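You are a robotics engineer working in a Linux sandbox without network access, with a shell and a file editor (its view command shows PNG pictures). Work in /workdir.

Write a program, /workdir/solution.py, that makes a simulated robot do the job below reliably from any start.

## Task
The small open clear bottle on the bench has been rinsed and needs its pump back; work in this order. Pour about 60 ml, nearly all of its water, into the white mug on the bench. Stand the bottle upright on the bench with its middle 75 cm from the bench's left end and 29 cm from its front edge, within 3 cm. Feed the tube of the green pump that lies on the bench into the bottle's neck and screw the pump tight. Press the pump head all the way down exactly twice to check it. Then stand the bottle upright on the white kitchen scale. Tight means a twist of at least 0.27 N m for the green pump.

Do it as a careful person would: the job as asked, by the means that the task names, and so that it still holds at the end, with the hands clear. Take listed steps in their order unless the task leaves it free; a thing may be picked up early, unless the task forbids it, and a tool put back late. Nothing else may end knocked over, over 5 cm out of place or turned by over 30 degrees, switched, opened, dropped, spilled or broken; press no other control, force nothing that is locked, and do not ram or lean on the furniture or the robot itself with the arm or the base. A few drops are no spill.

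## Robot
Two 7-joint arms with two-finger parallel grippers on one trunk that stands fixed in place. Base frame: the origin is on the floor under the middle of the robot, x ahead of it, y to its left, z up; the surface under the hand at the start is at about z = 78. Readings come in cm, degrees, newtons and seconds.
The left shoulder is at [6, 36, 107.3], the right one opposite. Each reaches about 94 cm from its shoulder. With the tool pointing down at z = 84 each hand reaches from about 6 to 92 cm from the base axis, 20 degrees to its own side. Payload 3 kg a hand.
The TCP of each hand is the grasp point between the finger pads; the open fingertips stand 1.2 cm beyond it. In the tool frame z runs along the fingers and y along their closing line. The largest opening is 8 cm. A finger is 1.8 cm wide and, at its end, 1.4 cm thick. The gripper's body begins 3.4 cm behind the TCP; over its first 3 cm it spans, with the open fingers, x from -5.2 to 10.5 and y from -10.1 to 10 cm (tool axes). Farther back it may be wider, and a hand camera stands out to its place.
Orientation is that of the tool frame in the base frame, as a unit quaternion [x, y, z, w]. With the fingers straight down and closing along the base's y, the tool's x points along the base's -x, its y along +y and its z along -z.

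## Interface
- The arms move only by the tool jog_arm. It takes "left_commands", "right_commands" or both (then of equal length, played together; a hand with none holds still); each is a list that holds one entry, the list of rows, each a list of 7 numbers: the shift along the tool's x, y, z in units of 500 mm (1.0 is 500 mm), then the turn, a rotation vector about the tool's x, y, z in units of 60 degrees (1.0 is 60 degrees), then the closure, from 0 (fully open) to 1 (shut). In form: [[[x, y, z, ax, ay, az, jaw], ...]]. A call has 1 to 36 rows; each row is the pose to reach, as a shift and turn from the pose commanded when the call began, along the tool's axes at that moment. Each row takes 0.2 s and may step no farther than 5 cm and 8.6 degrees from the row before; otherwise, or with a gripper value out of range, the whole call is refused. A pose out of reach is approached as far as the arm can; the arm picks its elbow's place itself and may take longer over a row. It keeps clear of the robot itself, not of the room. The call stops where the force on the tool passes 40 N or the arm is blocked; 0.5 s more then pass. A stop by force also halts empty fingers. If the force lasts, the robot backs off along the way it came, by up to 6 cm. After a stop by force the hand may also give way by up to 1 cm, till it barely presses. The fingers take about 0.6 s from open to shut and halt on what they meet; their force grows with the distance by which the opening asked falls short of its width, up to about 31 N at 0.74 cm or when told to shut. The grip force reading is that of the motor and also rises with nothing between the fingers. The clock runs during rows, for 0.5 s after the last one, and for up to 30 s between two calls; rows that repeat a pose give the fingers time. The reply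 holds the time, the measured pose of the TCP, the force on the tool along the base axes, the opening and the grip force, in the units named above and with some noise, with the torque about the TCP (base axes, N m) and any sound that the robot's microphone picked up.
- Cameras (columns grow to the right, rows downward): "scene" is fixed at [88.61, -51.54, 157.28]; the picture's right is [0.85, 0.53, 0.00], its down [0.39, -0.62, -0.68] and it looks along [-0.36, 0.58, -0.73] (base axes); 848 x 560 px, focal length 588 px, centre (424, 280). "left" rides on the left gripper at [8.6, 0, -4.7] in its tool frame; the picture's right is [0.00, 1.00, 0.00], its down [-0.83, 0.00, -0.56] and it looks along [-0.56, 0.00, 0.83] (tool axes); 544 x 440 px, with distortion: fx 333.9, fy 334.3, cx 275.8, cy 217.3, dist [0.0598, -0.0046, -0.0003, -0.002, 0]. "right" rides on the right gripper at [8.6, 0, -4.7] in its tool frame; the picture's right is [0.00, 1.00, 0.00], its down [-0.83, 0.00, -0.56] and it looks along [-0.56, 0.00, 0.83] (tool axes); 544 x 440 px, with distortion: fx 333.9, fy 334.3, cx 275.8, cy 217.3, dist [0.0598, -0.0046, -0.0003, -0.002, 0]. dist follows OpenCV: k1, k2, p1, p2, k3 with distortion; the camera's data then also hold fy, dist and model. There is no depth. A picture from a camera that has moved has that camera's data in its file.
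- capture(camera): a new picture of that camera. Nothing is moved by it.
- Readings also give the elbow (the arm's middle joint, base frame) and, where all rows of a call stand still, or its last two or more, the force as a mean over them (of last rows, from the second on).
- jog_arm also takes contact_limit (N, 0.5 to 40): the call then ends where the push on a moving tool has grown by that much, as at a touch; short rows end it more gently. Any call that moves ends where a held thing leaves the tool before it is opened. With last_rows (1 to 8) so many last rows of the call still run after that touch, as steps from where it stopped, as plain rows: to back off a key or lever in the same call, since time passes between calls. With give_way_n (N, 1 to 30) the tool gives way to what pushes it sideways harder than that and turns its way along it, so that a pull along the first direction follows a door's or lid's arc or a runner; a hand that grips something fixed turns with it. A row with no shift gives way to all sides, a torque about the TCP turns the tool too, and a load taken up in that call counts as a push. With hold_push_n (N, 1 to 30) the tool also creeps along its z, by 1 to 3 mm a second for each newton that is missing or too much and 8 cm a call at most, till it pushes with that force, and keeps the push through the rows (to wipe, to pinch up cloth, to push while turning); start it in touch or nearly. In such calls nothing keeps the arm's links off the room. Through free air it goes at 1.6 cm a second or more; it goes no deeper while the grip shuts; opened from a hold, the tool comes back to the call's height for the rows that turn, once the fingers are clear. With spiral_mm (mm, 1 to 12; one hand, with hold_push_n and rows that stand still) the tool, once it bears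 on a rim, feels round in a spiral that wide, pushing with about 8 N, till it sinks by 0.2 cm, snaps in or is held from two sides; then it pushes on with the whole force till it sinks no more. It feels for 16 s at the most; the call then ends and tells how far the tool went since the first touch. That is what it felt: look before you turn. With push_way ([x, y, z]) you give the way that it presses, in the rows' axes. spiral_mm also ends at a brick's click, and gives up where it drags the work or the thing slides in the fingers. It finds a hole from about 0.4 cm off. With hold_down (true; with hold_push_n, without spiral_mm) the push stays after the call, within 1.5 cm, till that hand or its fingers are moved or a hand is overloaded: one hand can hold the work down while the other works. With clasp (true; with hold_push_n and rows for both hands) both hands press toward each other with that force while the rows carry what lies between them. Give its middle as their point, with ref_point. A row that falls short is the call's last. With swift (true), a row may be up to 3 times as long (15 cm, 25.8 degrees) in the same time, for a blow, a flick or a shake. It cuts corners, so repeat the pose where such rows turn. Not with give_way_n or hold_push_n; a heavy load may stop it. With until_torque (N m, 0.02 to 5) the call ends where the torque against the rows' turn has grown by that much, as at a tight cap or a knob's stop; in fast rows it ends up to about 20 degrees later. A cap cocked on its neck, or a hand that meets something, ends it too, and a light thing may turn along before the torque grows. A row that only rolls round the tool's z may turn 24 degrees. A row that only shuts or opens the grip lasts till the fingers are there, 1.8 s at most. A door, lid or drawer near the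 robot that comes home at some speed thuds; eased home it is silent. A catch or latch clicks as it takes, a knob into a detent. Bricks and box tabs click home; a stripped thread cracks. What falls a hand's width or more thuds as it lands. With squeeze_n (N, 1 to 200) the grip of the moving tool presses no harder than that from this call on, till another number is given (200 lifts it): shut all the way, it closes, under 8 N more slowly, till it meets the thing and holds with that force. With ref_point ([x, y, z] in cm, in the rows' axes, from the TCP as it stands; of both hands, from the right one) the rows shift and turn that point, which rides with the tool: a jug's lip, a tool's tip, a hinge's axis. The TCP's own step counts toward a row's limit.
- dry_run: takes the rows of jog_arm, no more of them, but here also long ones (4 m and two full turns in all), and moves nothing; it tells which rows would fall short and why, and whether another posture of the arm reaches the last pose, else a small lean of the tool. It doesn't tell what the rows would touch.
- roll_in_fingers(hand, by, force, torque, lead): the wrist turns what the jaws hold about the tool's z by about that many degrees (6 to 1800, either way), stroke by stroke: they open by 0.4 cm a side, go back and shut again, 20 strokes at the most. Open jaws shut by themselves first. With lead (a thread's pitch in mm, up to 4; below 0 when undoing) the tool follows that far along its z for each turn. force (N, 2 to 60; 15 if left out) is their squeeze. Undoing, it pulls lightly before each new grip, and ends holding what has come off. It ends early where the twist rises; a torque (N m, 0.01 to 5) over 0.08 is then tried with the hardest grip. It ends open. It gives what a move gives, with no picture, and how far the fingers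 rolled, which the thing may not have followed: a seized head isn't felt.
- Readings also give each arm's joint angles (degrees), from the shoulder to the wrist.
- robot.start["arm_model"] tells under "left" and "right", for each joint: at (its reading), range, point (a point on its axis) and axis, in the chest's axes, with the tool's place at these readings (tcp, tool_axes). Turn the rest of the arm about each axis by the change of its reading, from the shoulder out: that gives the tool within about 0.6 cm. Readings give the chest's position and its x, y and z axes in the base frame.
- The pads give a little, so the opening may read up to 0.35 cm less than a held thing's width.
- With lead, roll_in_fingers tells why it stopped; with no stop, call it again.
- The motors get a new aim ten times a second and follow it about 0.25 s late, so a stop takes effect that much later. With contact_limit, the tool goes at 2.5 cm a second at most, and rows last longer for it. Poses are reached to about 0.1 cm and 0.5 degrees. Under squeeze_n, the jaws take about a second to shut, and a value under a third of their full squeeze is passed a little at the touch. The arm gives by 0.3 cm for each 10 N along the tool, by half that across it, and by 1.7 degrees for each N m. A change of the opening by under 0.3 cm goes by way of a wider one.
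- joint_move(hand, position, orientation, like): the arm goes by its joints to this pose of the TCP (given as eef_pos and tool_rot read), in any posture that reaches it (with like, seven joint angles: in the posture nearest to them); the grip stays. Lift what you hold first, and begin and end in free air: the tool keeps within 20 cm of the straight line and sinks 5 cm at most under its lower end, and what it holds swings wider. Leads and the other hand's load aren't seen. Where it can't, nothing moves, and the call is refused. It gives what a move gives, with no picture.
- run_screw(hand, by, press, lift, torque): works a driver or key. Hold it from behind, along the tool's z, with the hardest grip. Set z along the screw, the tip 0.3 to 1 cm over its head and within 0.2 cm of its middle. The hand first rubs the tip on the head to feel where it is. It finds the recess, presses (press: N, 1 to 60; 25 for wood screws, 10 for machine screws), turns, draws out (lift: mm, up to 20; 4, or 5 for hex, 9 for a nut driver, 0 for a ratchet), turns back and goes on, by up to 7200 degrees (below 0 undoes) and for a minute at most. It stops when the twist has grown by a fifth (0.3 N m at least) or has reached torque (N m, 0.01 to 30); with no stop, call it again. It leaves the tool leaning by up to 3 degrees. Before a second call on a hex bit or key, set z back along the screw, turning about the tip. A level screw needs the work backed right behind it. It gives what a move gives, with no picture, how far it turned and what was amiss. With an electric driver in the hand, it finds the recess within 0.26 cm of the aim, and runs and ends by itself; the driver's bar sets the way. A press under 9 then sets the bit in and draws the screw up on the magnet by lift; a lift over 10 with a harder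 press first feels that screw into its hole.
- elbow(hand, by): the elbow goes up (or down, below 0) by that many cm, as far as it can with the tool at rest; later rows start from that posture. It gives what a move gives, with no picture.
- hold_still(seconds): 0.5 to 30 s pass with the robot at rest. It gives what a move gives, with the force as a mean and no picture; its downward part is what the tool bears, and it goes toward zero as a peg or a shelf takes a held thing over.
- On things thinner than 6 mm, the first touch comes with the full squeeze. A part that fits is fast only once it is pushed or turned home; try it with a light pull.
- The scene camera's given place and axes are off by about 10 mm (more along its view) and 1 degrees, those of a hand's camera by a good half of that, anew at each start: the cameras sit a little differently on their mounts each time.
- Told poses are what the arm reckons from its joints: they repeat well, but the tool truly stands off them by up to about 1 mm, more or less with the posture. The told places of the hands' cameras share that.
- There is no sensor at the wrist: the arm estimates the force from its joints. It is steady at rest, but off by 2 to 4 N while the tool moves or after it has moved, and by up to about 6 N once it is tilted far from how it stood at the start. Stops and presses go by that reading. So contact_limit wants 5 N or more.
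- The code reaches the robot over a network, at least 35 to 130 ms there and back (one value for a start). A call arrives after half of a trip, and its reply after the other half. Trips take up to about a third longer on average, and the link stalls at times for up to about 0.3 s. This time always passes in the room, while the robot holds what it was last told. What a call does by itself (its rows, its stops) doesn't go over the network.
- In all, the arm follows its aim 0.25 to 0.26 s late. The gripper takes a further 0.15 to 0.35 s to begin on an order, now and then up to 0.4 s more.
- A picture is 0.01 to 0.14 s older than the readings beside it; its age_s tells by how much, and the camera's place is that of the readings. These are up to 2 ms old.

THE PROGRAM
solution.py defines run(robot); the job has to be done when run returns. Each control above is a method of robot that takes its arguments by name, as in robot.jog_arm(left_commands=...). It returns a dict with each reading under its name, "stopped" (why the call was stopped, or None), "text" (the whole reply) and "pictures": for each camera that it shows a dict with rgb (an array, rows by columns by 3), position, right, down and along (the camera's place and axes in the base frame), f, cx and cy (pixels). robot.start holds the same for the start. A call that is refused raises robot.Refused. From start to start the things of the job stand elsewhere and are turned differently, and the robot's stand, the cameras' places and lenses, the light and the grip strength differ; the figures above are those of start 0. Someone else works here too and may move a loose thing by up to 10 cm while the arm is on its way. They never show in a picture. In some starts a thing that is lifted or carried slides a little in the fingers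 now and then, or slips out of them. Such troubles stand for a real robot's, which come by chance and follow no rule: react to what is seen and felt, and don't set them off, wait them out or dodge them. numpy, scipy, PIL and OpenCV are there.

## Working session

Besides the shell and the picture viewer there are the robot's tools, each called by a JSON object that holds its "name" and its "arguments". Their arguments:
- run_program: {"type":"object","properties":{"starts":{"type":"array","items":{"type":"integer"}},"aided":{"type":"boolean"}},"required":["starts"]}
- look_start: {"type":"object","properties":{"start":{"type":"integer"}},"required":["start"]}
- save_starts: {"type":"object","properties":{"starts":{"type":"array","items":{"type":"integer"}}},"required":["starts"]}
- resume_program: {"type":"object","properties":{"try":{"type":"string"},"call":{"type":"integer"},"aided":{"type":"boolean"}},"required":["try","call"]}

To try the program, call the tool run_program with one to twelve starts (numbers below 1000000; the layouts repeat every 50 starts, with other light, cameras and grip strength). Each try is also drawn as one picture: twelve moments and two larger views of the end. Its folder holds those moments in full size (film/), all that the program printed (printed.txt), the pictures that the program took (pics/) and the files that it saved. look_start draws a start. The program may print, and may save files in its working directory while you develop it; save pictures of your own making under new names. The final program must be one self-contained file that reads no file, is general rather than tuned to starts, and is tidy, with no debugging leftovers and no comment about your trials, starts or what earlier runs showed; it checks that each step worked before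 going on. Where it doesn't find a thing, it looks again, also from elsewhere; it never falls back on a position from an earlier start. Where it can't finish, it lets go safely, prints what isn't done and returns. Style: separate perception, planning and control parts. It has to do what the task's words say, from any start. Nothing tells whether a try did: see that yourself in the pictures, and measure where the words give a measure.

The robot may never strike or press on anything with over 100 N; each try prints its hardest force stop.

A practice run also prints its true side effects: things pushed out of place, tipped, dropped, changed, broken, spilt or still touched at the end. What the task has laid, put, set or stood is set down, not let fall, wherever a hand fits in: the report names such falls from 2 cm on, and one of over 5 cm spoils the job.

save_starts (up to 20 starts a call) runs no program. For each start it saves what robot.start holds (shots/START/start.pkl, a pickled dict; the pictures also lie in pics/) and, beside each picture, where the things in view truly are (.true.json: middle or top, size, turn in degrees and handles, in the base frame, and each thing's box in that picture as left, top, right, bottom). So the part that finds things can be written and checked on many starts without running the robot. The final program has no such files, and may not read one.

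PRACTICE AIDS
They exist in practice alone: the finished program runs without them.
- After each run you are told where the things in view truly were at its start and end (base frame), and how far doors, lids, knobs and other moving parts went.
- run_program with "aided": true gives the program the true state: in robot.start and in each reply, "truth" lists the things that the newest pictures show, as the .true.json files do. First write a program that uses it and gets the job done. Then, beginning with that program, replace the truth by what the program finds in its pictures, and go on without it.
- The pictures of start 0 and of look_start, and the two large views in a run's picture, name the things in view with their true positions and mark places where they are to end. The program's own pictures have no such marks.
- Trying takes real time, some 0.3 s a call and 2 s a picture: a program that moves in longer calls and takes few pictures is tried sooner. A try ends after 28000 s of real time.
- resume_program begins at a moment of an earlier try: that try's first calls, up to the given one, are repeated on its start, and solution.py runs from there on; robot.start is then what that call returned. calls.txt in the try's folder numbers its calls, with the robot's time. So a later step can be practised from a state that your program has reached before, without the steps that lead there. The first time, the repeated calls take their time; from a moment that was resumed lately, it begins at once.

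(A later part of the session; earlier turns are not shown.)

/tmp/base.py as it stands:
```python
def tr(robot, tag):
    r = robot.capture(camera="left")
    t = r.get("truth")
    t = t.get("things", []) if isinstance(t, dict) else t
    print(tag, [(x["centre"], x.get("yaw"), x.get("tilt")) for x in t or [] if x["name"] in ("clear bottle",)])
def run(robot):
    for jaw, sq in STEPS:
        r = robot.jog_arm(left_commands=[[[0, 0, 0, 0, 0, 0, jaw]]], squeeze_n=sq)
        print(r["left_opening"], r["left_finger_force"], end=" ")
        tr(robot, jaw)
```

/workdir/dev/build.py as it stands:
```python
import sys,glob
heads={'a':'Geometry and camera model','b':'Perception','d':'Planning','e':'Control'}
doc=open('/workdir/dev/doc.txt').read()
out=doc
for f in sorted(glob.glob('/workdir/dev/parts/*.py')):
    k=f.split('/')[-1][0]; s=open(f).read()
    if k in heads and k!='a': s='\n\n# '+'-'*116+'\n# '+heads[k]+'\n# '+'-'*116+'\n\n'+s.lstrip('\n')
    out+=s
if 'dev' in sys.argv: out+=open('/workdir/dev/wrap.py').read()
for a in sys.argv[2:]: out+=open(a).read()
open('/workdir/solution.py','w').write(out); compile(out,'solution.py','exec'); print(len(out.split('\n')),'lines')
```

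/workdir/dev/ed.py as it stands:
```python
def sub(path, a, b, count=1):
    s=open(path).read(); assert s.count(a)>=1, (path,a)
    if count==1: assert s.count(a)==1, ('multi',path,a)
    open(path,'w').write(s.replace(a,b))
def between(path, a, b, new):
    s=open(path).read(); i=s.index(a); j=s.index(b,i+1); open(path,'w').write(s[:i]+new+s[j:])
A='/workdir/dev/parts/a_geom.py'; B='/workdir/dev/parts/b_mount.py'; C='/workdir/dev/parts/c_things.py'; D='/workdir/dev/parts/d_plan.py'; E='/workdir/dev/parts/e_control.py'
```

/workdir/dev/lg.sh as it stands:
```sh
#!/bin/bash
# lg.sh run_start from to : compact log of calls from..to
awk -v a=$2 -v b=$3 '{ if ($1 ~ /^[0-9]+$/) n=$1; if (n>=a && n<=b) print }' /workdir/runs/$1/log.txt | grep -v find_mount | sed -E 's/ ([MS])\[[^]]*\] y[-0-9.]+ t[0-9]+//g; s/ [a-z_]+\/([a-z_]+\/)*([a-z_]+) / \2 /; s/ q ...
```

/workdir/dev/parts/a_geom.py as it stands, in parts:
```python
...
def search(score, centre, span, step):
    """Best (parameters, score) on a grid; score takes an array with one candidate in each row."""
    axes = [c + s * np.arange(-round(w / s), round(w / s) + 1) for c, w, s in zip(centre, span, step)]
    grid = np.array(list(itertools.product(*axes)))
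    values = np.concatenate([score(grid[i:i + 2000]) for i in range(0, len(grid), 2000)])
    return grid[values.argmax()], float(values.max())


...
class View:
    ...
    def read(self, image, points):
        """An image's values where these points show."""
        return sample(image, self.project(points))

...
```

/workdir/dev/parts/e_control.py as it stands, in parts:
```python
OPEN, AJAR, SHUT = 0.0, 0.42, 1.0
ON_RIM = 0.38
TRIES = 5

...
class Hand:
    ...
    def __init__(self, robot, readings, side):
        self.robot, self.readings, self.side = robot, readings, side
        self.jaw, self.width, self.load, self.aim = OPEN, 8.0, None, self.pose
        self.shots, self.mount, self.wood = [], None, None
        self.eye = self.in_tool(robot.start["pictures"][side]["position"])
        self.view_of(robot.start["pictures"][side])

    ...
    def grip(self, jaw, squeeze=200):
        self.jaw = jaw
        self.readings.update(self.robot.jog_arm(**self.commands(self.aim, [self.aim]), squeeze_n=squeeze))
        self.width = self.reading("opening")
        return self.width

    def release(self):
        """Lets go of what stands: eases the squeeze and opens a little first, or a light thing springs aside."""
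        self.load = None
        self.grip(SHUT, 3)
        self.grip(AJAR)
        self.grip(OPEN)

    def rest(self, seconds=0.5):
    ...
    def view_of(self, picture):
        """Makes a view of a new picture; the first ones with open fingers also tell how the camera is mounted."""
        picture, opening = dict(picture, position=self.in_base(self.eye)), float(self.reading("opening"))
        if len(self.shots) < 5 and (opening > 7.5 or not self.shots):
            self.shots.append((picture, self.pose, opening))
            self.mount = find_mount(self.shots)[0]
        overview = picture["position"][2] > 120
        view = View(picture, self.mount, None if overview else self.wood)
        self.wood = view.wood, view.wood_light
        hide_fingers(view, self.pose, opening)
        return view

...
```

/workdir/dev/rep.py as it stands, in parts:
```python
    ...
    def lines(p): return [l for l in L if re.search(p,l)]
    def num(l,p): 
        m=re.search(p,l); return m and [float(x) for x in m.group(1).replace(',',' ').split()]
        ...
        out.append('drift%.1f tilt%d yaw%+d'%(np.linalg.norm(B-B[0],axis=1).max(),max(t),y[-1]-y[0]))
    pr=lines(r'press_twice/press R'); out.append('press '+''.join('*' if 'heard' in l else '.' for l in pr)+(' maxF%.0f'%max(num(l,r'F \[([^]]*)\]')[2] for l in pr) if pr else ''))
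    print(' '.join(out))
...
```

{"name": "run_program", "arguments": {"starts": [300,301,302,303,304,305,306,307,308,309,310,311]}}

```text
start 300: the program ran to its end; ended at 356 s after 244 calls; force stops 0; side effects: none; picture: runs/027_start300/film.png
truly, at the start (base frame, cm): clear bottle middle [55.2, 7.1, 84.4], turned -89.0 degrees; mug middle [87.0, -10.4, 82.7], turned -81.0 degrees; bench top [83.0, -10.0, 78.0], turned -90.0 degrees; green pump head middle [51.0, -19.5, 79.2], slid to -0.0 (shut 0.0, open 1.1); kitchen scale pan top [74.8, 18.0, 79.8], turned -90.0 degrees; kitchen scale tare button middle [64.4, 12.5, 79.9], slid to -0.0 (shut 0.0, open 0.2); green pump middle [59.5, -20.0, 79.4], turned -90.0 degrees; kitchen scale middle [73.0, 18.0, 78.9], turned -90.0 degrees
truly, at the end (base frame, cm): clear bottle middle [75.0, 17.6, 86.2], turned -102.0 degrees; mug middle [87.0, -10.4, 82.7], turned -81.0 degrees; bench top [83.0, -10.0, 78.0], turned -90.0 degrees; green pump head middle [74.7, 17.1, 95.4], slid to -0.0 (shut 0.0, open 1.1); kitchen scale pan top [74.8, 18.0, 79.8], turned -90.0 degrees
truly, parts that move: green pump head slides from 0 (shut) to 11 (open) mm: -0 at the start, -0 to 11 on the way, -0 at the end; kitchen scale tare button slides from 0 (shut) to 2 (open) mm: -0 at the start, -0 to -0 on the way, -0 at the end
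Done.
t 356.1 calls 244 looks 49

start 301: the program ran to its end; ended at 330 s after 237 calls; force stops 0; side effects: none; picture: runs/027_start301/film.png
truly, at the start (base frame, cm): clear bottle middle [54.7, 16.9, 84.4], turned -17.0 degrees; mug middle [79.6, 3.0, 82.7], turned -3.0 degrees; bench top [83.0, 0.0, 78.0], turned -90.0 degrees; green pump head middle [51.0, -9.5, 79.2], slid to -0.0 (shut 0.0, open 1.1); kitchen scale pan top [74.8, 28.0, 79.8], turned -90.0 degrees; green pump middle [59.5, -10.0, 79.4], turned -90.0 degrees; kitchen scale tare button middle [64.4, 22.5, 79.9], slid to -0.0 (shut 0.0, open 0.2); kitchen scale middle [73.0, 28.0, 78.9], turned -90.0 degrees; small funnel middle [83.0, -19.0, 81.6], turned -90.0 degrees
truly, at the end (base frame, cm): clear bottle middle [74.8, 28.0, 86.2], turned -19.0 degrees; mug middle [79.6, 3.0, 82.7], turned -3.0 degrees; bench top [83.0, 0.0, 78.0], turned -90.0 degrees; green pump head middle [74.5, 27.6, 95.4], slid to -0.0 (shut 0.0, open 1.1); kitchen scale pan top [74.8, 28.0, 79.8], turned -90.0 degrees
truly, parts that move: green pump head slides from 0 (shut) to 11 (open) mm: -0 at the start, -0 to 11 on the way, -0 at the end; kitchen scale tare button slides from 0 (shut) to 2 (open) mm: -0 at the start, -0 to -0 on the way, -0 at the end
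Done.
t 329.6 calls 237 looks 49

start 302: the program ran to its end; ended at 366 s after 260 calls; force stops 0; side effects: none; picture: runs/027_start302/film.png
truly, at the start (base frame, cm): clear bottle middle [59.2, 3.5, 84.4], turned -172.0 degrees; mug middle [91.6, -15.8, 82.7], turned -54.0 degrees; bench top [88.0, -10.0, 78.0], turned -90.0 degrees; green pump head middle [56.0, -19.5, 79.2], slid to -0.0 (shut 0.0, open 1.1); kitchen scale pan top [79.8, 18.0, 79.8], turned -90.0 degrees; green pump middle [64.5, -20.0, 79.4], turned -90.0 degrees; kitchen scale tare button middle [69.4, 12.5, 79.9], slid to -0.0 (shut 0.0, open 0.2)
truly, at the end (base frame, cm): clear bottle middle [80.1, 17.8, 86.2], turned 120.0 degrees; mug middle [91.6, -15.8, 82.7], turned -54.0 degrees; bench top [88.0, -10.0, 78.0], turned -90.0 degrees; green pump head middle [79.6, 17.7, 95.4], slid to -0.0 (shut 0.0, open 1.1); kitchen scale pan top [79.8, 18.0, 79.8], turned -90.0 degrees
truly, parts that move: green pump head slides from 0 (shut) to 11 (open) mm: -0 at the start, -0 to 11 on the way, -0 at the end; kitchen scale tare button slides from 0 (shut) to 2 (open) mm: -0 at the start, -0 to -0 on the way, -0 at the end
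Done.
t 365.6 calls 260 looks 52

start 303: the program ran to its end; ended at 397 s after 280 calls; force stops 0; side effects: none; picture: runs/027_start303/film.png
truly, at the start (base frame, cm): clear bottle middle [62.1, 11.9, 84.4], turned 76.0 degrees; mug middle [89.9, -3.0, 82.7], turned -106.0 degrees; bench top [93.0, -5.0, 78.0], turned -90.0 degrees; green pump head middle [61.0, -14.5, 79.2], slid to -0.0 (shut 0.0, open 1.1); kitchen scale pan top [84.8, 23.0, 79.8], turned -90.0 degrees; green pump middle [69.5, -15.0, 79.4], turned -90.0 degrees; small funnel middle [93.0, -24.0, 81.6], turned -90.0 degrees
truly, at the end (base frame, cm): clear bottle middle [83.9, 24.4, 86.2], turned 27.0 degrees; mug middle [89.9, -3.0, 82.7], turned -106.0 degrees; bench top [93.0, -5.0, 78.0], turned -90.0 degrees; green pump head middle [83.4, 24.3, 95.4], slid to -0.0 (shut 0.0, open 1.1); kitchen scale pan top [84.8, 23.0, 79.8], turned -90.0 degrees
truly, parts that move: green pump head slides from 0 (shut) to 11 (open) mm: -0 at the start, -0 to 11 on the way, -0 at the end; kitchen scale tare button slides from 0 (shut) to 2 (open) mm: -0 at the start, -0 to -0 on the way, -0 at the end
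Could not pour the water into the mug: what the right hand held has slipped
Done.
t 397.2 calls 280 looks 57

start 304: the program ran to its end; ended at 338 s after 244 calls; force stops 0; side effects: none; picture: runs/027_start304/film.png
truly, at the start (base frame, cm): clear bottle middle [56.8, 6.9, 84.4], turned 141.0 degrees; mug middle [88.2, 0.8, 82.7], turned -19.0 degrees; bench top [88.0, -10.0, 78.0], turned -90.0 degrees; green pump head middle [56.0, -19.5, 79.2], slid to -0.0 (shut 0.0, open 1.1); kitchen scale pan top [79.8, 18.0, 79.8], turned -90.0 degrees; green pump middle [64.5, -20.0, 79.4], turned -90.0 degrees; kitchen scale tare button middle [69.4, 12.5, 79.9], slid to -0.0 (shut 0.0, open 0.2); small funnel middle [88.0, -29.0, 81.6], turned -90.0 degrees
truly, at the end (base frame, cm): clear bottle middle [79.7, 17.1, 86.2], turned 120.0 degrees; mug middle [88.2, 0.8, 82.7], turned -19.0 degrees; bench top [88.0, -10.0, 78.0], turned -90.0 degrees; green pump head middle [79.3, 16.7, 95.4], slid to -0.0 (shut 0.0, open 1.1); kitchen scale pan top [79.8, 18.0, 79.8], turned -90.0 degrees
truly, parts that move: green pump head slides from 0 (shut) to 11 (open) mm: -0 at the start, -0 to 11 on the way, -0 at the end; kitchen scale tare button slides from 0 (shut) to 2 (open) mm: -0 at the start, -0 to -0 on the way, -0 at the end
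Done.
t 337.8 calls 244 looks 49

start 305: the program ran to its end; ended at 370 s after 267 calls; force stops 0; side effects: none; picture: runs/027_start305/film.png
truly, at the start (base frame, cm): clear bottle middle [60.8, 11.3, 84.4], turned 2.0 degrees; mug middle [82.7, 3.3, 82.7], turned -134.0 degrees; bench top [93.0, -5.0, 78.0], turned -90.0 degrees; green pump head middle [61.0, -14.5, 79.2], slid to -0.0 (shut 0.0, open 1.1); kitchen scale pan top [84.8, 23.0, 79.8], turned -90.0 degrees; green pump middle [69.5, -15.0, 79.4], turned -90.0 degrees; kitchen scale tare button middle [74.4, 17.5, 79.9], slid to -0.0 (shut 0.0, open 0.2)
truly, at the end (base frame, cm): clear bottle middle [84.5, 22.2, 86.2], turned 1.0 degrees; mug middle [82.7, 3.3, 82.7], turned -134.0 degrees; bench top [93.0, -5.0, 78.0], turned -90.0 degrees; green pump head middle [84.1, 21.9, 95.4], slid to -0.0 (shut 0.0, open 1.1); kitchen scale pan top [84.8, 23.0, 79.8], turned -90.0 degrees
truly, parts that move: green pump head slides from 0 (shut) to 11 (open) mm: -0 at the start, -0 to 11 on the way, -0 at the end; kitchen scale tare button slides from 0 (shut) to 2 (open) mm: -0 at the start, -0 to -0 on the way, -0 at the end
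Done.
t 369.5 calls 267 looks 53

start 306: the program ran to its end; ended at 354 s after 233 calls; force stops 0; side effects: none; picture: runs/027_start306/film.png
truly, at the start (base frame, cm): clear bottle middle [52.4, 12.4, 84.4], turned -113.0 degrees; mug middle [79.9, -3.2, 82.7], turned 83.0 degrees; bench top [83.0, -5.0, 78.0], turned -90.0 degrees; green pump head middle [51.0, -14.5, 79.2], slid to -0.0 (shut 0.0, open 1.1); kitchen scale pan top [74.8, 23.0, 79.8], turned -90.0 degrees; kitchen scale tare button middle [64.4, 17.5, 79.9], slid to -0.0 (shut 0.0, open 0.2); kitchen scale middle [73.0, 23.0, 78.9], turned -90.0 degrees; green pump middle [59.5, -15.0, 79.4], turned -90.0 degrees
truly, at the end (base frame, cm): clear bottle middle [74.8, 22.5, 86.2], turned -124.0 degrees; mug middle [79.9, -3.2, 82.7], turned 83.0 degrees; bench top [83.0, -5.0, 78.0], turned -90.0 degrees; green pump head middle [74.6, 22.1, 95.4], slid to -0.0 (shut 0.0, open 1.1); kitchen scale pan top [74.8, 23.0, 79.8], turned -90.0 degrees
truly, parts that move: green pump head slides from 0 (shut) to 11 (open) mm: -0 at the start, -0 to 11 on the way, -0 at the end; kitchen scale tare button slides from 0 (shut) to 2 (open) mm: -0 at the start, -0 to -0 on the way, -0 at the end
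Done.
t 353.5 calls 233 looks 48

start 307: the program ran to its end; ended at 371 s after 263 calls; force stops 0; side effects: none; picture: runs/027_start307/film.png
truly, at the start (base frame, cm): clear bottle middle [64.3, 8.5, 84.4], turned -76.0 degrees; mug middle [91.6, -8.2, 82.7], turned -93.0 degrees; bench top [88.0, -5.0, 78.0], turned -90.0 degrees; green pump head middle [56.0, -14.5, 79.2], slid to -0.0 (shut 0.0, open 1.1); kitchen scale pan top [79.8, 23.0, 79.8], turned -90.0 degrees; kitchen scale tare button middle [69.4, 17.5, 79.9], slid to -0.0 (shut 0.0, open 0.2); green pump middle [64.5, -15.0, 79.4], turned -90.0 degrees
truly, at the end (base frame, cm): clear bottle middle [79.3, 22.3, 86.2], turned -79.0 degrees; mug middle [91.6, -8.2, 82.7], turned -93.0 degrees; bench top [88.0, -5.0, 78.0], turned -90.0 degrees; green pump head middle [79.0, 21.9, 95.4], slid to -0.0 (shut 0.0, open 1.1)
truly, parts that move: green pump head slides from 0 (shut) to 11 (open) mm: -0 at the start, -0 to 11 on the way, -0 at the end; kitchen scale tare button slides from 0 (shut) to 2 (open) mm: -0 at the start, -0 to -0 on the way, -0 at the end
Done.
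t 371.3 calls 263 looks 53

start 308: the program ran to its end; ended at 343 s after 243 calls; force stops 0; side effects: none; picture: runs/027_start308/film.png
truly, at the start (base frame, cm): clear bottle middle [65.5, 6.1, 84.4], turned -68.0 degrees; mug middle [87.3, -13.9, 82.7], turned -141.0 degrees; bench top [93.0, -10.0, 78.0], turned -90.0 degrees; green pump head middle [61.0, -19.5, 79.2], slid to -0.0 (shut 0.0, open 1.1); kitchen scale pan top [84.8, 18.0, 79.8], turned -90.0 degrees; green pump middle [69.5, -20.0, 79.4], turned -90.0 degrees; kitchen scale tare button middle [74.4, 12.5, 79.9], slid to -0.0 (shut 0.0, open 0.2); kitchen scale middle [83.0, 18.0, 78.9], turned -90.0 degrees
truly, at the end (base frame, cm): clear bottle middle [84.8, 17.8, 86.2], turned -77.0 degrees; mug middle [87.3, -13.9, 82.7], turned -141.0 degrees; green pump head middle [84.5, 17.4, 95.4], slid to -0.0 (shut 0.0, open 1.1); kitchen scale pan top [84.8, 18.0, 79.8], turned -90.0 degrees
truly, parts that move: green pump head slides from 0 (shut) to 11 (open) mm: -0 at the start, -0 to 11 on the way, -0 at the end; kitchen scale tare button slides from 0 (shut) to 2 (open) mm: -0 at the start, -0 to -0 on the way, -0 at the end
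Done.
t 342.9 calls 243 looks 49

start 309: the program ran to its end; ended at 379 s after 261 calls; force stops 0; side effects: none; picture: runs/027_start309/film.png
truly, at the start (base frame, cm): clear bottle middle [67.6, 13.7, 84.4], turned -61.0 degrees; mug middle [87.6, -3.4, 82.7], turned 148.0 degrees; bench top [93.0, 0.0, 78.0], turned -90.0 degrees; green pump head middle [61.0, -9.5, 79.2], slid to -0.0 (shut 0.0, open 1.1); kitchen scale pan top [84.8, 28.0, 79.8], turned -90.0 degrees; green pump middle [69.5, -10.0, 79.4], turned -90.0 degrees
truly, at the end (base frame, cm): clear bottle middle [84.5, 27.5, 86.2], turned -66.0 degrees; mug middle [87.6, -3.4, 82.7], turned 148.0 degrees; bench top [93.0, 0.0, 78.0], turned -90.0 degrees; green pump head middle [84.1, 27.1, 95.4], slid to -0.0 (shut 0.0, open 1.1); kitchen scale pan top [84.8, 28.0, 79.8], turned -90.0 degrees
truly, parts that move: green pump head slides from 0 (shut) to 11 (open) mm: -0 at the start, -0 to 11 on the way, -0 at the end; kitchen scale tare button slides from 0 (shut) to 2 (open) mm: -0 at the start, -0 to -0 on the way, -0 at the end
Done.
t 379.2 calls 261 looks 52

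start 310: the program ran to its end; ended at 386 s after 263 calls; force stops 0; side effects: none; picture: runs/027_start310/film.png
truly, at the start (base frame, cm): clear bottle middle [66.9, 16.9, 84.4], turned -64.0 degrees; mug middle [82.5, -21.4, 82.7], turned -114.0 degrees; bench top [93.0, 0.0, 78.0], turned -90.0 degrees; green pump head middle [61.0, -9.5, 79.2], slid to -0.0 (shut 0.0, open 1.1); kitchen scale pan top [84.8, 28.0, 79.8], turned -90.0 degrees; green pump middle [69.5, -10.0, 79.4], turned -90.0 degrees
truly, at the end (base frame, cm): clear bottle middle [84.3, 26.9, 86.2], turned -61.0 degrees; mug middle [82.5, -21.4, 82.7], turned -114.0 degrees; bench top [93.0, 0.0, 78.0], turned -90.0 degrees; green pump head middle [84.0, 26.6, 95.4], slid to -0.0 (shut 0.0, open 1.1); kitchen scale pan top [84.8, 28.0, 79.8], turned -90.0 degrees
truly, parts that move: green pump head slides from 0 (shut) to 11 (open) mm: -0 at the start, -0 to 11 on the way, -0 at the end; kitchen scale tare button slides from 0 (shut) to 2 (open) mm: -0 at the start, -0 to -0 on the way, -0 at the end; kettle lid turns from 0 (shut) to 82 (open) degrees: -0 at the start, -0 to -0 on the way, -0 at the end; kettle switch turns from 0 (shut) to 14 (open) degrees: 0 at the start, 0 to 0 on the way, 0 at the end
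Done.
t 385.7 calls 263 looks 52

start 311: the program ran to its end; ended at 373 s after 251 calls; force stops 0; side effects: none; picture: runs/027_start311/film.png
truly, at the start (base frame, cm): clear bottle middle [63.7, 5.5, 84.4], turned -131.0 degrees; mug middle [84.9, -13.4, 82.7], turned 169.0 degrees; bench top [93.0, -10.0, 78.0], turned -90.0 degrees; green pump head middle [61.0, -19.5, 79.2], slid to -0.0 (shut 0.0, open 1.1); kitchen scale pan top [84.8, 18.0, 79.8], turned -90.0 degrees; green pump middle [69.5, -20.0, 79.4], turned -90.0 degrees; kitchen scale tare button middle [74.4, 12.5, 79.9], slid to -0.0 (shut 0.0, open 0.2)
truly, at the end (base frame, cm): clear bottle middle [84.3, 17.5, 86.2], turned -138.0 degrees; mug middle [84.9, -13.4, 82.7], turned 169.0 degrees; bench top [93.0, -10.0, 78.0], turned -90.0 degrees; green pump head middle [84.0, 17.1, 95.4], slid to -0.0 (shut 0.0, open 1.1); kitchen scale pan top [84.8, 18.0, 79.8], turned -90.0 degrees
truly, parts that move: green pump head slides from 0 (shut) to 11 (open) mm: -0 at the start, -0 to 11 on the way, -0 at the end; kitchen scale tare button slides from 0 (shut) to 2 (open) mm: -0 at the start, -0 to -0 on the way, -0 at the end
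Done.
t 372.6 calls 251 looks 51
```

```bash
cd /workdir && python - <<'E'
exec(open('dev/ed.py').read())
sub('dev/rep.py',"    if sc:\n","    if sc and any('B[' in l for l in sc):\n")
sub('dev/rep.py',"    pr=lines(","""    cz=[num(L[i+1],r'\\[([^]]*)\\]') for i,l in enumerate(L) if re.search('LOOK (screw_tight|press_twice)/see_collar',l)]
    if cz: out.append('z %.2f>%.2f'%(cz[0][2],cz[-1][2]))
    pr=lines(""")
E
python dev/rep.py 027; W=200 dev/lg.sh 027_start303 18 45 | grep -v "dry "; W=200 dev/lg.sh 027_start303 268 280
```

```text
027_start300 lower1 spiral0 seg25 twist 0.21 0.48 0.39 z 90.88>90.40 press .*....*... maxF24
027_start301 lower1 spiral1 seg23 twist 0.40 0.45 z 90.84>90.39 press .*....*... maxF24
027_start302 lower1 spiral1 seg28 twist 0.11 0.43 0.21 0.47 z 90.86>90.43 press .*...*... maxF23
027_start303 lower1 spiral1 seg29 twist -0.00 0.34 0.42 z 90.84>90.35 press .*....*... maxF22
     !!!!! TROUBLE Missed('what the right hand held has slipped') 
027_start304 lower1 spiral0 seg26 twist 0.17 0.41 0.44 z 90.91>90.42 press .*....*... maxF23
027_start305 lower1 spiral1 seg35 twist 0.46 0.42 z 90.84>90.37 press .*....*... maxF20
027_start306 lower1 spiral0 seg23 twist 0.39 0.47 z 90.77>90.32 press .*....*... maxF24
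027_start307 lower1 spiral0 seg26 twist -0.05 0.15 0.06 0.46 0.39 z 90.85>90.43 press .*....*... maxF20
027_start308 lower1 spiral0 seg28 twist 0.46 0.57 z 90.90>90.42 press .*....*... maxF22
027_start309 lower1 spiral0 seg31 twist 0.31 0.38 0.44 z 90.81>90.35 press .*....*... maxF20
027_start310 lower1 spiral0 seg32 twist 0.22 0.42 0.37 z 90.88>90.41 press .*....*... maxF22
027_start311 lower1 spiral0 seg29 twist 0.41 0.43 z 90.81>90.37 press .*....*... maxF22
19 LOOK take_bottle right 
 find_mouth [62.14 11.89 90.77] 0.47
20 t31.1 take_bottle R 1 {'sq': 200} [61.85 12.03 84.49] y-17 p8 F [-1.3, -0.8, 1.0] op 4.82 26.1 
22 LOOK follow_mouth right 
 find_mouth [62.18 11.9 90.73] 0.41
23 t34.5 lift_bottle R 8 [61.9 12.03 93.78] y-18 p8 F [-1.2, -1.1, 0.8] op 0.0 18.5 STOP row 8 (right hand): the held thing left the tool; the commanded pose is now the
24 rest lift_bottle TL [0.43, -0.05, -0.03] TR [0.43, 0.23, 0.34] FL [1.4, -2.2, 0.1] FR [-1.1, -0.9, 0.3]
!!!!! TROUBLE Missed('what the right hand held has slipped') 
25 t37.5 _let_go2/let_go/clear_right R 1 {'sq': 200} [61.87 12.06 93.54] y-18 p8 F [-1.3, -0.7, 0.5] op 8.0 0.0 
26 t42.4 _let_go2/let_go/clear_right R 22 [ 49.91 -13.52 110.78] y-106 p70 F [-0.3, 2.2, -0.5] op 8.0 0.0 
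27 t45.2 _let_go2/let_go/clear_right R 11 [ 44.19 -51.93 120.21] y-180 p90 F [-0.2, 2.1, 0.5] op 8.0 0.0 
28 t47.8 survey L 10 [ 62.96 13.93 121.09] y-180 p74 F [0.1, -1.9, 1.5] op 8.0 0.0 
30 LOOK survey left 
 find_scale [82.99 22.99 0. ] 0.98
 find_mug [90.49 -1.26] 0.96
 find_pump [ 64.31 -14.92 177.7 119.07] 0.83
31 t50.9 survey L 1 [ 62.99 13.93 121.15] y-180 p74 F [0.3, -2.3, 0.7] op 8.0 0.0 
33 LOOK survey left 
 find_bottle [62.19 11.96 75. ] 0.79
 find_fallen_bottle [ 89.24 -18.06 280.9 -67.5 ] 0.25
34 t55.5 make_room L 10 [ 43.98 52.06 119.85] y-180 p90 F [1.3, -0.9, 1.7] op 8.0 0.0 
35 t59.2 look_down_on R 14 [ 55.24 -2.52 104.9 ] y-85 p63 F [-1.2, 0.7, -0.1] op 8.0 0.1 
36 t60.8 look_down_on R 5 [59.22 15.07 99.33] y-53 p56 F [0.2, 0.2, 0.5] op 8.0 0.1 
38 LOOK look_down_on right 
 find_bottle [61.98 12.01 87. ] 0.89
 find_fallen_bottle [61.42 10.84 64.5 0. ] 0.61
40 t65.2 take_bottle R 9 [53.13 14.83 85.97] y-17 p8 F [-2.3, -1.1, -0.8] op 8.0 0.0 
42 LOOK line_up right 
 find_bottle [62.11 11.91 84. ] 0.69
43 t68.3 take_bottle R 6 [61.74 12.03 84.49] y-17 p8 F [-1.6, -0.7, -1.2] op 8.0 0.0 
45 LOOK take_bottle right 
 find_mouth [62.12 11.9 90.77] 0.45
268 LOOK follow_mouth left 
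 find_collar [84.73 22.93 94.19] 0.89
269 t379.2 set_down L 13 {'cl': 6} [84.7 23.1 85.97] y-60 p-0 F [1.9, -0.9, 2.6] op 4.28 20.5 STOP row 13 (left hand): the force on the tool changed by as much as was asked; the 
271 LOOK follow_mouth left 
 find_collar [84.86 22.85 92.11] 0.89
272 t382.0 stand_on_scale R 1 {'sq': 200} [ 70.33 -4.45 114.64] y-110 p92 F [-0.2, 2.2, 0.6] op 8.0 0.1 
273 t385.2 stand_on_scale R 13 [ 43.98 -52.02 120.05] y180 p90 F [0.3, 2.7, 0.5] op 8.0 0.1 
274 t386.4 release_bottle L 1 {'sq': 3} [84.63 23.13 86.01] y-60 p-0 F [3.2, -1.7, 2.8] op 4.32 3.6 
275 t387.7 release_bottle L 1 {'sq': 200} [84.63 23.13 86.01] y-60 p-0 F [3.0, -2.0, 3.1] op 4.62 0.0 
276 t388.9 release_bottle L 1 {'sq': 200} [84.63 23.13 86.01] y-60 p-0 F [3.0, -2.0, 3.3] op 8.0 0.1 
277 t392.4 release_bottle L 14 [ 80.59 27.18 100.94] y-95 p56 F [1.5, -1.9, 1.9] op 8.0 0.1 
279 LOOK release_bottle left 
 find_capped_bottle [83.93 24.47 79.8 ] 0.93
 find_pump [ 86.05 24.48 389.54 225.65] 0.43
 find_fallen_capped_bottle [ 80.84 21.53 389.54] 0.43
280 t397.2 _let_go2/let_go L 14 [ 44.11 52.1 120.05] y180 p90 F [0.8, -2.0, -0.9] op 8.0 0.0 
```

```bash
cd /workdir && cp solution.py /tmp/sol_027.py && (echo "STEPS=[(1,3),(0.42,200),(0,200)]"; cat /tmp/base.py) > solution.py
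```

```text
(no output)
```

{"name": "resume_program", "arguments": {"try": "027_start303", "call": 273, "aided": true}}

```text
start 303: the program ran to its end; ended at 389 s after 6 calls; force stops 0; side effects: none; picture: runs/028_start303/film.png
truly, at the start (base frame, cm): clear bottle middle [62.1, 11.9, 84.4], turned 76.0 degrees; mug middle [89.9, -3.0, 82.7], turned -106.0 degrees; bench top [93.0, -5.0, 78.0], turned -90.0 degrees; green pump head middle [61.0, -14.5, 79.2], slid to -0.0 (shut 0.0, open 1.1); kitchen scale pan top [84.8, 23.0, 79.8], turned -90.0 degrees; green pump middle [69.5, -15.0, 79.4], turned -90.0 degrees; small funnel middle [93.0, -24.0, 81.6], turned -90.0 degrees
truly, at the end (base frame, cm): clear bottle middle [83.9, 24.4, 86.2], turned 27.0 degrees; mug middle [89.9, -3.0, 82.7], turned -106.0 degrees; bench top [93.0, -5.0, 78.0], turned -90.0 degrees; green pump head middle [83.4, 24.3, 95.4], slid to -0.0 (shut 0.0, open 1.1); kitchen scale pan top [84.8, 23.0, 79.8], turned -90.0 degrees; green pump middle [83.9, 24.4, 86.9], turned -107.0 degrees; kitchen scale middle [83.0, 23.0, 78.9], turned -90.0 degrees; kitchen scale tare button middle [74.4, 17.5, 79.9], slid to -0.0 (shut 0.0, open 0.2); soap refill bottle middle [111.0, 28.0, 86.8], turned -82.0 degrees; refill bottle cap middle [111.0, 28.0, 95.0], turned -82.0 degrees; shampoo refill bottle middle [112.0, 14.0, 86.8], turned -100.0 degrees; refill bottle cap middle [112.0, 14.0, 95.0], turned -100.0 degrees; face cloth middle [85.1, 54.9, 78.3], its own corners [[68.8, 69.9, 78.3], [70.1, 39.7, 78.3], [100.5, 40.5, 78.3], [99.1, 70.7, 78.3]], 100% lying open; sponge middle [111.0, 45.0, 79.6]; tumbler middle [112.5, -2.0, 82.6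], turned -90.0 degrees
truly, parts that move: green pump head slides from 0 (shut) to 11 (open) mm: -0 at the start, -0 to 11 on the way, -0 at the end; kitchen scale tare button slides from 0 (shut) to 2 (open) mm: -0 at the start, -0 to -0 on the way, -0 at the end
4.32 4.1 1 [([84.8, 22.8, 86.2], 72.0, 0)]
4.62 0.2 0.42 [([83.9, 24.4, 86.2], 27.0, 0)]
8.0 0.0 0 [([83.9, 24.4, 86.2], 27.0, 0)]
```

```bash
cd /workdir && (echo "STEPS=[(1,3),(0.42,3),(0,3)]"; cat /tmp/base.py) > solution.py
```

```text
(no output)
```

{"name": "resume_program", "arguments": {"try": "027_start303", "call": 273, "aided": true}}

```text
start 303: the program ran to its end; ended at 389 s after 6 calls; force stops 0; side effects: none; picture: runs/029_start303/film.png
truly, at the start (base frame, cm): clear bottle middle [62.1, 11.9, 84.4], turned 76.0 degrees; mug middle [89.9, -3.0, 82.7], turned -106.0 degrees; bench top [93.0, -5.0, 78.0], turned -90.0 degrees; green pump head middle [61.0, -14.5, 79.2], slid to -0.0 (shut 0.0, open 1.1); kitchen scale pan top [84.8, 23.0, 79.8], turned -90.0 degrees; green pump middle [69.5, -15.0, 79.4], turned -90.0 degrees; small funnel middle [93.0, -24.0, 81.6], turned -90.0 degrees
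truly, at the end (base frame, cm): clear bottle middle [83.9, 24.4, 86.2], turned 27.0 degrees; mug middle [89.9, -3.0, 82.7], turned -106.0 degrees; bench top [93.0, -5.0, 78.0], turned -90.0 degrees; green pump head middle [83.4, 24.3, 95.4], slid to -0.0 (shut 0.0, open 1.1); kitchen scale pan top [84.8, 23.0, 79.8], turned -90.0 degrees; green pump middle [83.9, 24.4, 86.9], turned -107.0 degrees; kitchen scale middle [83.0, 23.0, 78.9], turned -90.0 degrees; kitchen scale tare button middle [74.4, 17.5, 79.9], slid to -0.0 (shut 0.0, open 0.2); soap refill bottle middle [111.0, 28.0, 86.8], turned -82.0 degrees; refill bottle cap middle [111.0, 28.0, 95.0], turned -82.0 degrees; shampoo refill bottle middle [112.0, 14.0, 86.8], turned -100.0 degrees; refill bottle cap middle [112.0, 14.0, 95.0], turned -100.0 degrees; face cloth middle [85.1, 54.9, 78.3], its own corners [[68.8, 69.9, 78.3], [70.1, 39.7, 78.3], [100.5, 40.5, 78.3], [99.1, 70.7, 78.3]], 100% lying open; sponge middle [111.0, 45.0, 79.6]; tumbler middle [112.5, -2.0, 82.6], turned -90.0 degrees
truly, parts that move: green pump head slides from 0 (shut) to 11 (open) mm: -0 at the start, -0 to -0 on the way, -0 at the end; kitchen scale tare button slides from 0 (shut) to 2 (open) mm: -0 at the start, -0 to -0 on the way, -0 at the end
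4.32 4.1 1 [([84.8, 22.8, 86.2], 72.0, 0)]
4.76 0.2 0.42 [([83.9, 24.4, 86.2], 27.0, 0)]
7.96 0.0 0 [([83.9, 24.4, 86.2], 27.0, 0)]
```

```bash
cd /workdir && (echo "STEPS=[(1,3),(0,3)]"; cat /tmp/base.py) > solution.py
```

```text
(no output)
```

{"name": "resume_program", "arguments": {"try": "027_start303", "call": 273, "aided": true}}

```text
start 303: the program ran to its end; ended at 388 s after 4 calls; force stops 0; side effects: none; picture: runs/030_start303/film.png
truly, at the start (base frame, cm): clear bottle middle [62.1, 11.9, 84.4], turned 76.0 degrees; mug middle [89.9, -3.0, 82.7], turned -106.0 degrees; bench top [93.0, -5.0, 78.0], turned -90.0 degrees; green pump head middle [61.0, -14.5, 79.2], slid to -0.0 (shut 0.0, open 1.1); kitchen scale pan top [84.8, 23.0, 79.8], turned -90.0 degrees; green pump middle [69.5, -15.0, 79.4], turned -90.0 degrees; small funnel middle [93.0, -24.0, 81.6], turned -90.0 degrees
truly, at the end (base frame, cm): clear bottle middle [85.1, 24.6, 86.2], turned 37.0 degrees; mug middle [89.9, -3.0, 82.7], turned -106.0 degrees; bench top [93.0, -5.0, 78.0], turned -90.0 degrees; green pump head middle [84.6, 24.4, 95.4], slid to -0.0 (shut 0.0, open 1.1); kitchen scale pan top [84.8, 23.0, 79.8], turned -90.0 degrees; green pump middle [85.1, 24.6, 86.9], turned -97.0 degrees; kitchen scale middle [83.0, 23.0, 78.9], turned -90.0 degrees; kitchen scale tare button middle [74.4, 17.5, 79.9], slid to -0.0 (shut 0.0, open 0.2); soap refill bottle middle [111.0, 28.0, 86.8], turned -82.0 degrees; refill bottle cap middle [111.0, 28.0, 95.0], turned -82.0 degrees; shampoo refill bottle middle [112.0, 14.0, 86.8], turned -100.0 degrees; refill bottle cap middle [112.0, 14.0, 95.0], turned -100.0 degrees; face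 cloth middle [85.1, 54.9, 78.3], its own corners [[68.8, 69.9, 78.3], [70.1, 39.7, 78.3], [100.5, 40.5, 78.3], [99.1, 70.7, 78.3]], 100% lying open; sponge middle [111.0, 45.0, 79.6]; tumbler middle [112.5, -2.0, 82.6], turned -90.0 degrees
truly, parts that move: green pump head slides from 0 (shut) to 11 (open) mm: -0 at the start, -0 to -0 on the way, -0 at the end; kitchen scale tare button slides from 0 (shut) to 2 (open) mm: -0 at the start, -0 to -0 on the way, -0 at the end
4.32 4.1 1 [([84.8, 22.8, 86.2], 72.0, 0)]
8.0 0.2 0 [([85.1, 24.6, 86.2], 37.0, 0)]
```

```bash
cd /workdir && cat > /tmp/rel2.py <<'E'
import glob,re,sys,numpy as np
for p in sys.argv[1:]:
  out={'bench':[],'scale':[]}
  for f in sorted(glob.glob(f'runs/{p}*/log.txt')):
    L=open(f).read().split('\n'); last=None
    for i,l in enumerate(L):
        if ' LOOK ' not in l: continue
        j=i+1+('find_mount' in L[i+1]); m=re.search(r'\[([^]]*)\]',L[j])
        if not m: continue
        b=np.array(m.group(1).split(),float)[:2]
        if 'release_bottle' in l and last is not None: out['scale' if 'on_scale' in l else 'bench'].append(round(float(np.linalg.norm(b-last)),1))
        last=b if 'set_down' in l else None
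  print(p,out)
E
python /tmp/rel2.py 016 017 018 027; grep -E "release_bottle L 1 " runs/027*/log.txt | awk '{print $1,$(NF-1),$NF}' | paste - - - | sed 's/runs.027_start//g; s/.log.txt:[0-9]*//g'
```

```text
016 {'bench': [0.3, 0.0, 0.1, 0.4, 0.5, 2.0, 0.9, 0.9, 0.1, 0.3], 'scale': [1.5, 0.3, 1.7, 0.2, 0.1, 0.1]}
017 {'bench': [0.1, 0.1, 0.1, 0.1, 0.5, 1.3, 0.1, 0.2, 0.3, 0.4, 0.3, 0.2], 'scale': [2.0, 0.1, 0.1, 0.1, 0.1, 0.1, 1.4, 0.2, 0.5, 1.4, 0.0, 0.2]}
018 {'bench': [0.0, 0.1, 0.4, 0.1, 0.2, 0.8, 0.2, 1.5, 0.1], 'scale': [0.1, 1.4, 0.1, 0.3, 0.9, 0.1]}
027 {'bench': [0.1, 0.5, 1.0, 0.1, 0.6, 0.9, 0.1, 0.2, 0.2, 0.2, 0.2, 0.1], 'scale': [0.2, 0.0, 0.5, 1.9, 0.3, 0.1, 0.3, 0.3, 0.0, 0.2, 0.1, 0.1]}
300 4.26 4.3	300 4.67 0.1	300 7.95 0.0
301 4.25 4.0	301 4.66 0.0	301 7.99 0.1
301 4.25 4.2	301 4.62 0.0	301 7.99 0.0
302 3.74 4.0	302 4.64 0.1	302 8.0 0.0
303 4.32 3.6	303 4.62 0.0	303 8.0 0.1
304 4.7 4.7	304 4.7 5.4	304 8.0 0.1
304 3.74 3.9	304 4.64 0.1	304 8.0 0.0
305 3.88 6.2	305 4.67 0.0	305 7.96 0.0
305 4.64 4.4	305 4.67 0.1	305 7.98 0.1
306 4.66 6.2	306 4.68 2.2	306 7.97 0.1
307 3.87 5.7	307 4.67 0.0	307 7.96 0.2
308 3.87 5.5	308 4.68 0.1	308 7.98 0.1
309 3.81 5.8	309 4.62 0.0	309 7.99 0.0
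310 3.75 3.5	310 4.65 0.0	310 8.0 0.1
311 4.77 4.4	311 4.77 3.9	311 7.98 0.0
```

```bash
cd /workdir && python - <<'E'
exec(open('dev/ed.py').read())
sub(E,'''        self.grip(SHUT, 3)
        self.grip(AJAR)
        self.grip(OPEN)
''','''        width = self.grip(SHUT, 3)
        self.grip(max(1 - (width + 0.6) / WIDEST, OPEN), 3)
        self.grip(OPEN)
''')
sub(E,"ON_RIM = 0.38\n","WIDEST = 8.0\nON_RIM = 0.38\n")
sub(E,"= OPEN, 8.0, None, self.pose","= OPEN, WIDEST, None, self.pose")
sub(E,"(opening > 7.5 or not self.shots)","(opening > WIDEST - 0.5 or not self.shots)")
E
python dev/build.py dev
```

```text
1779 lines
```

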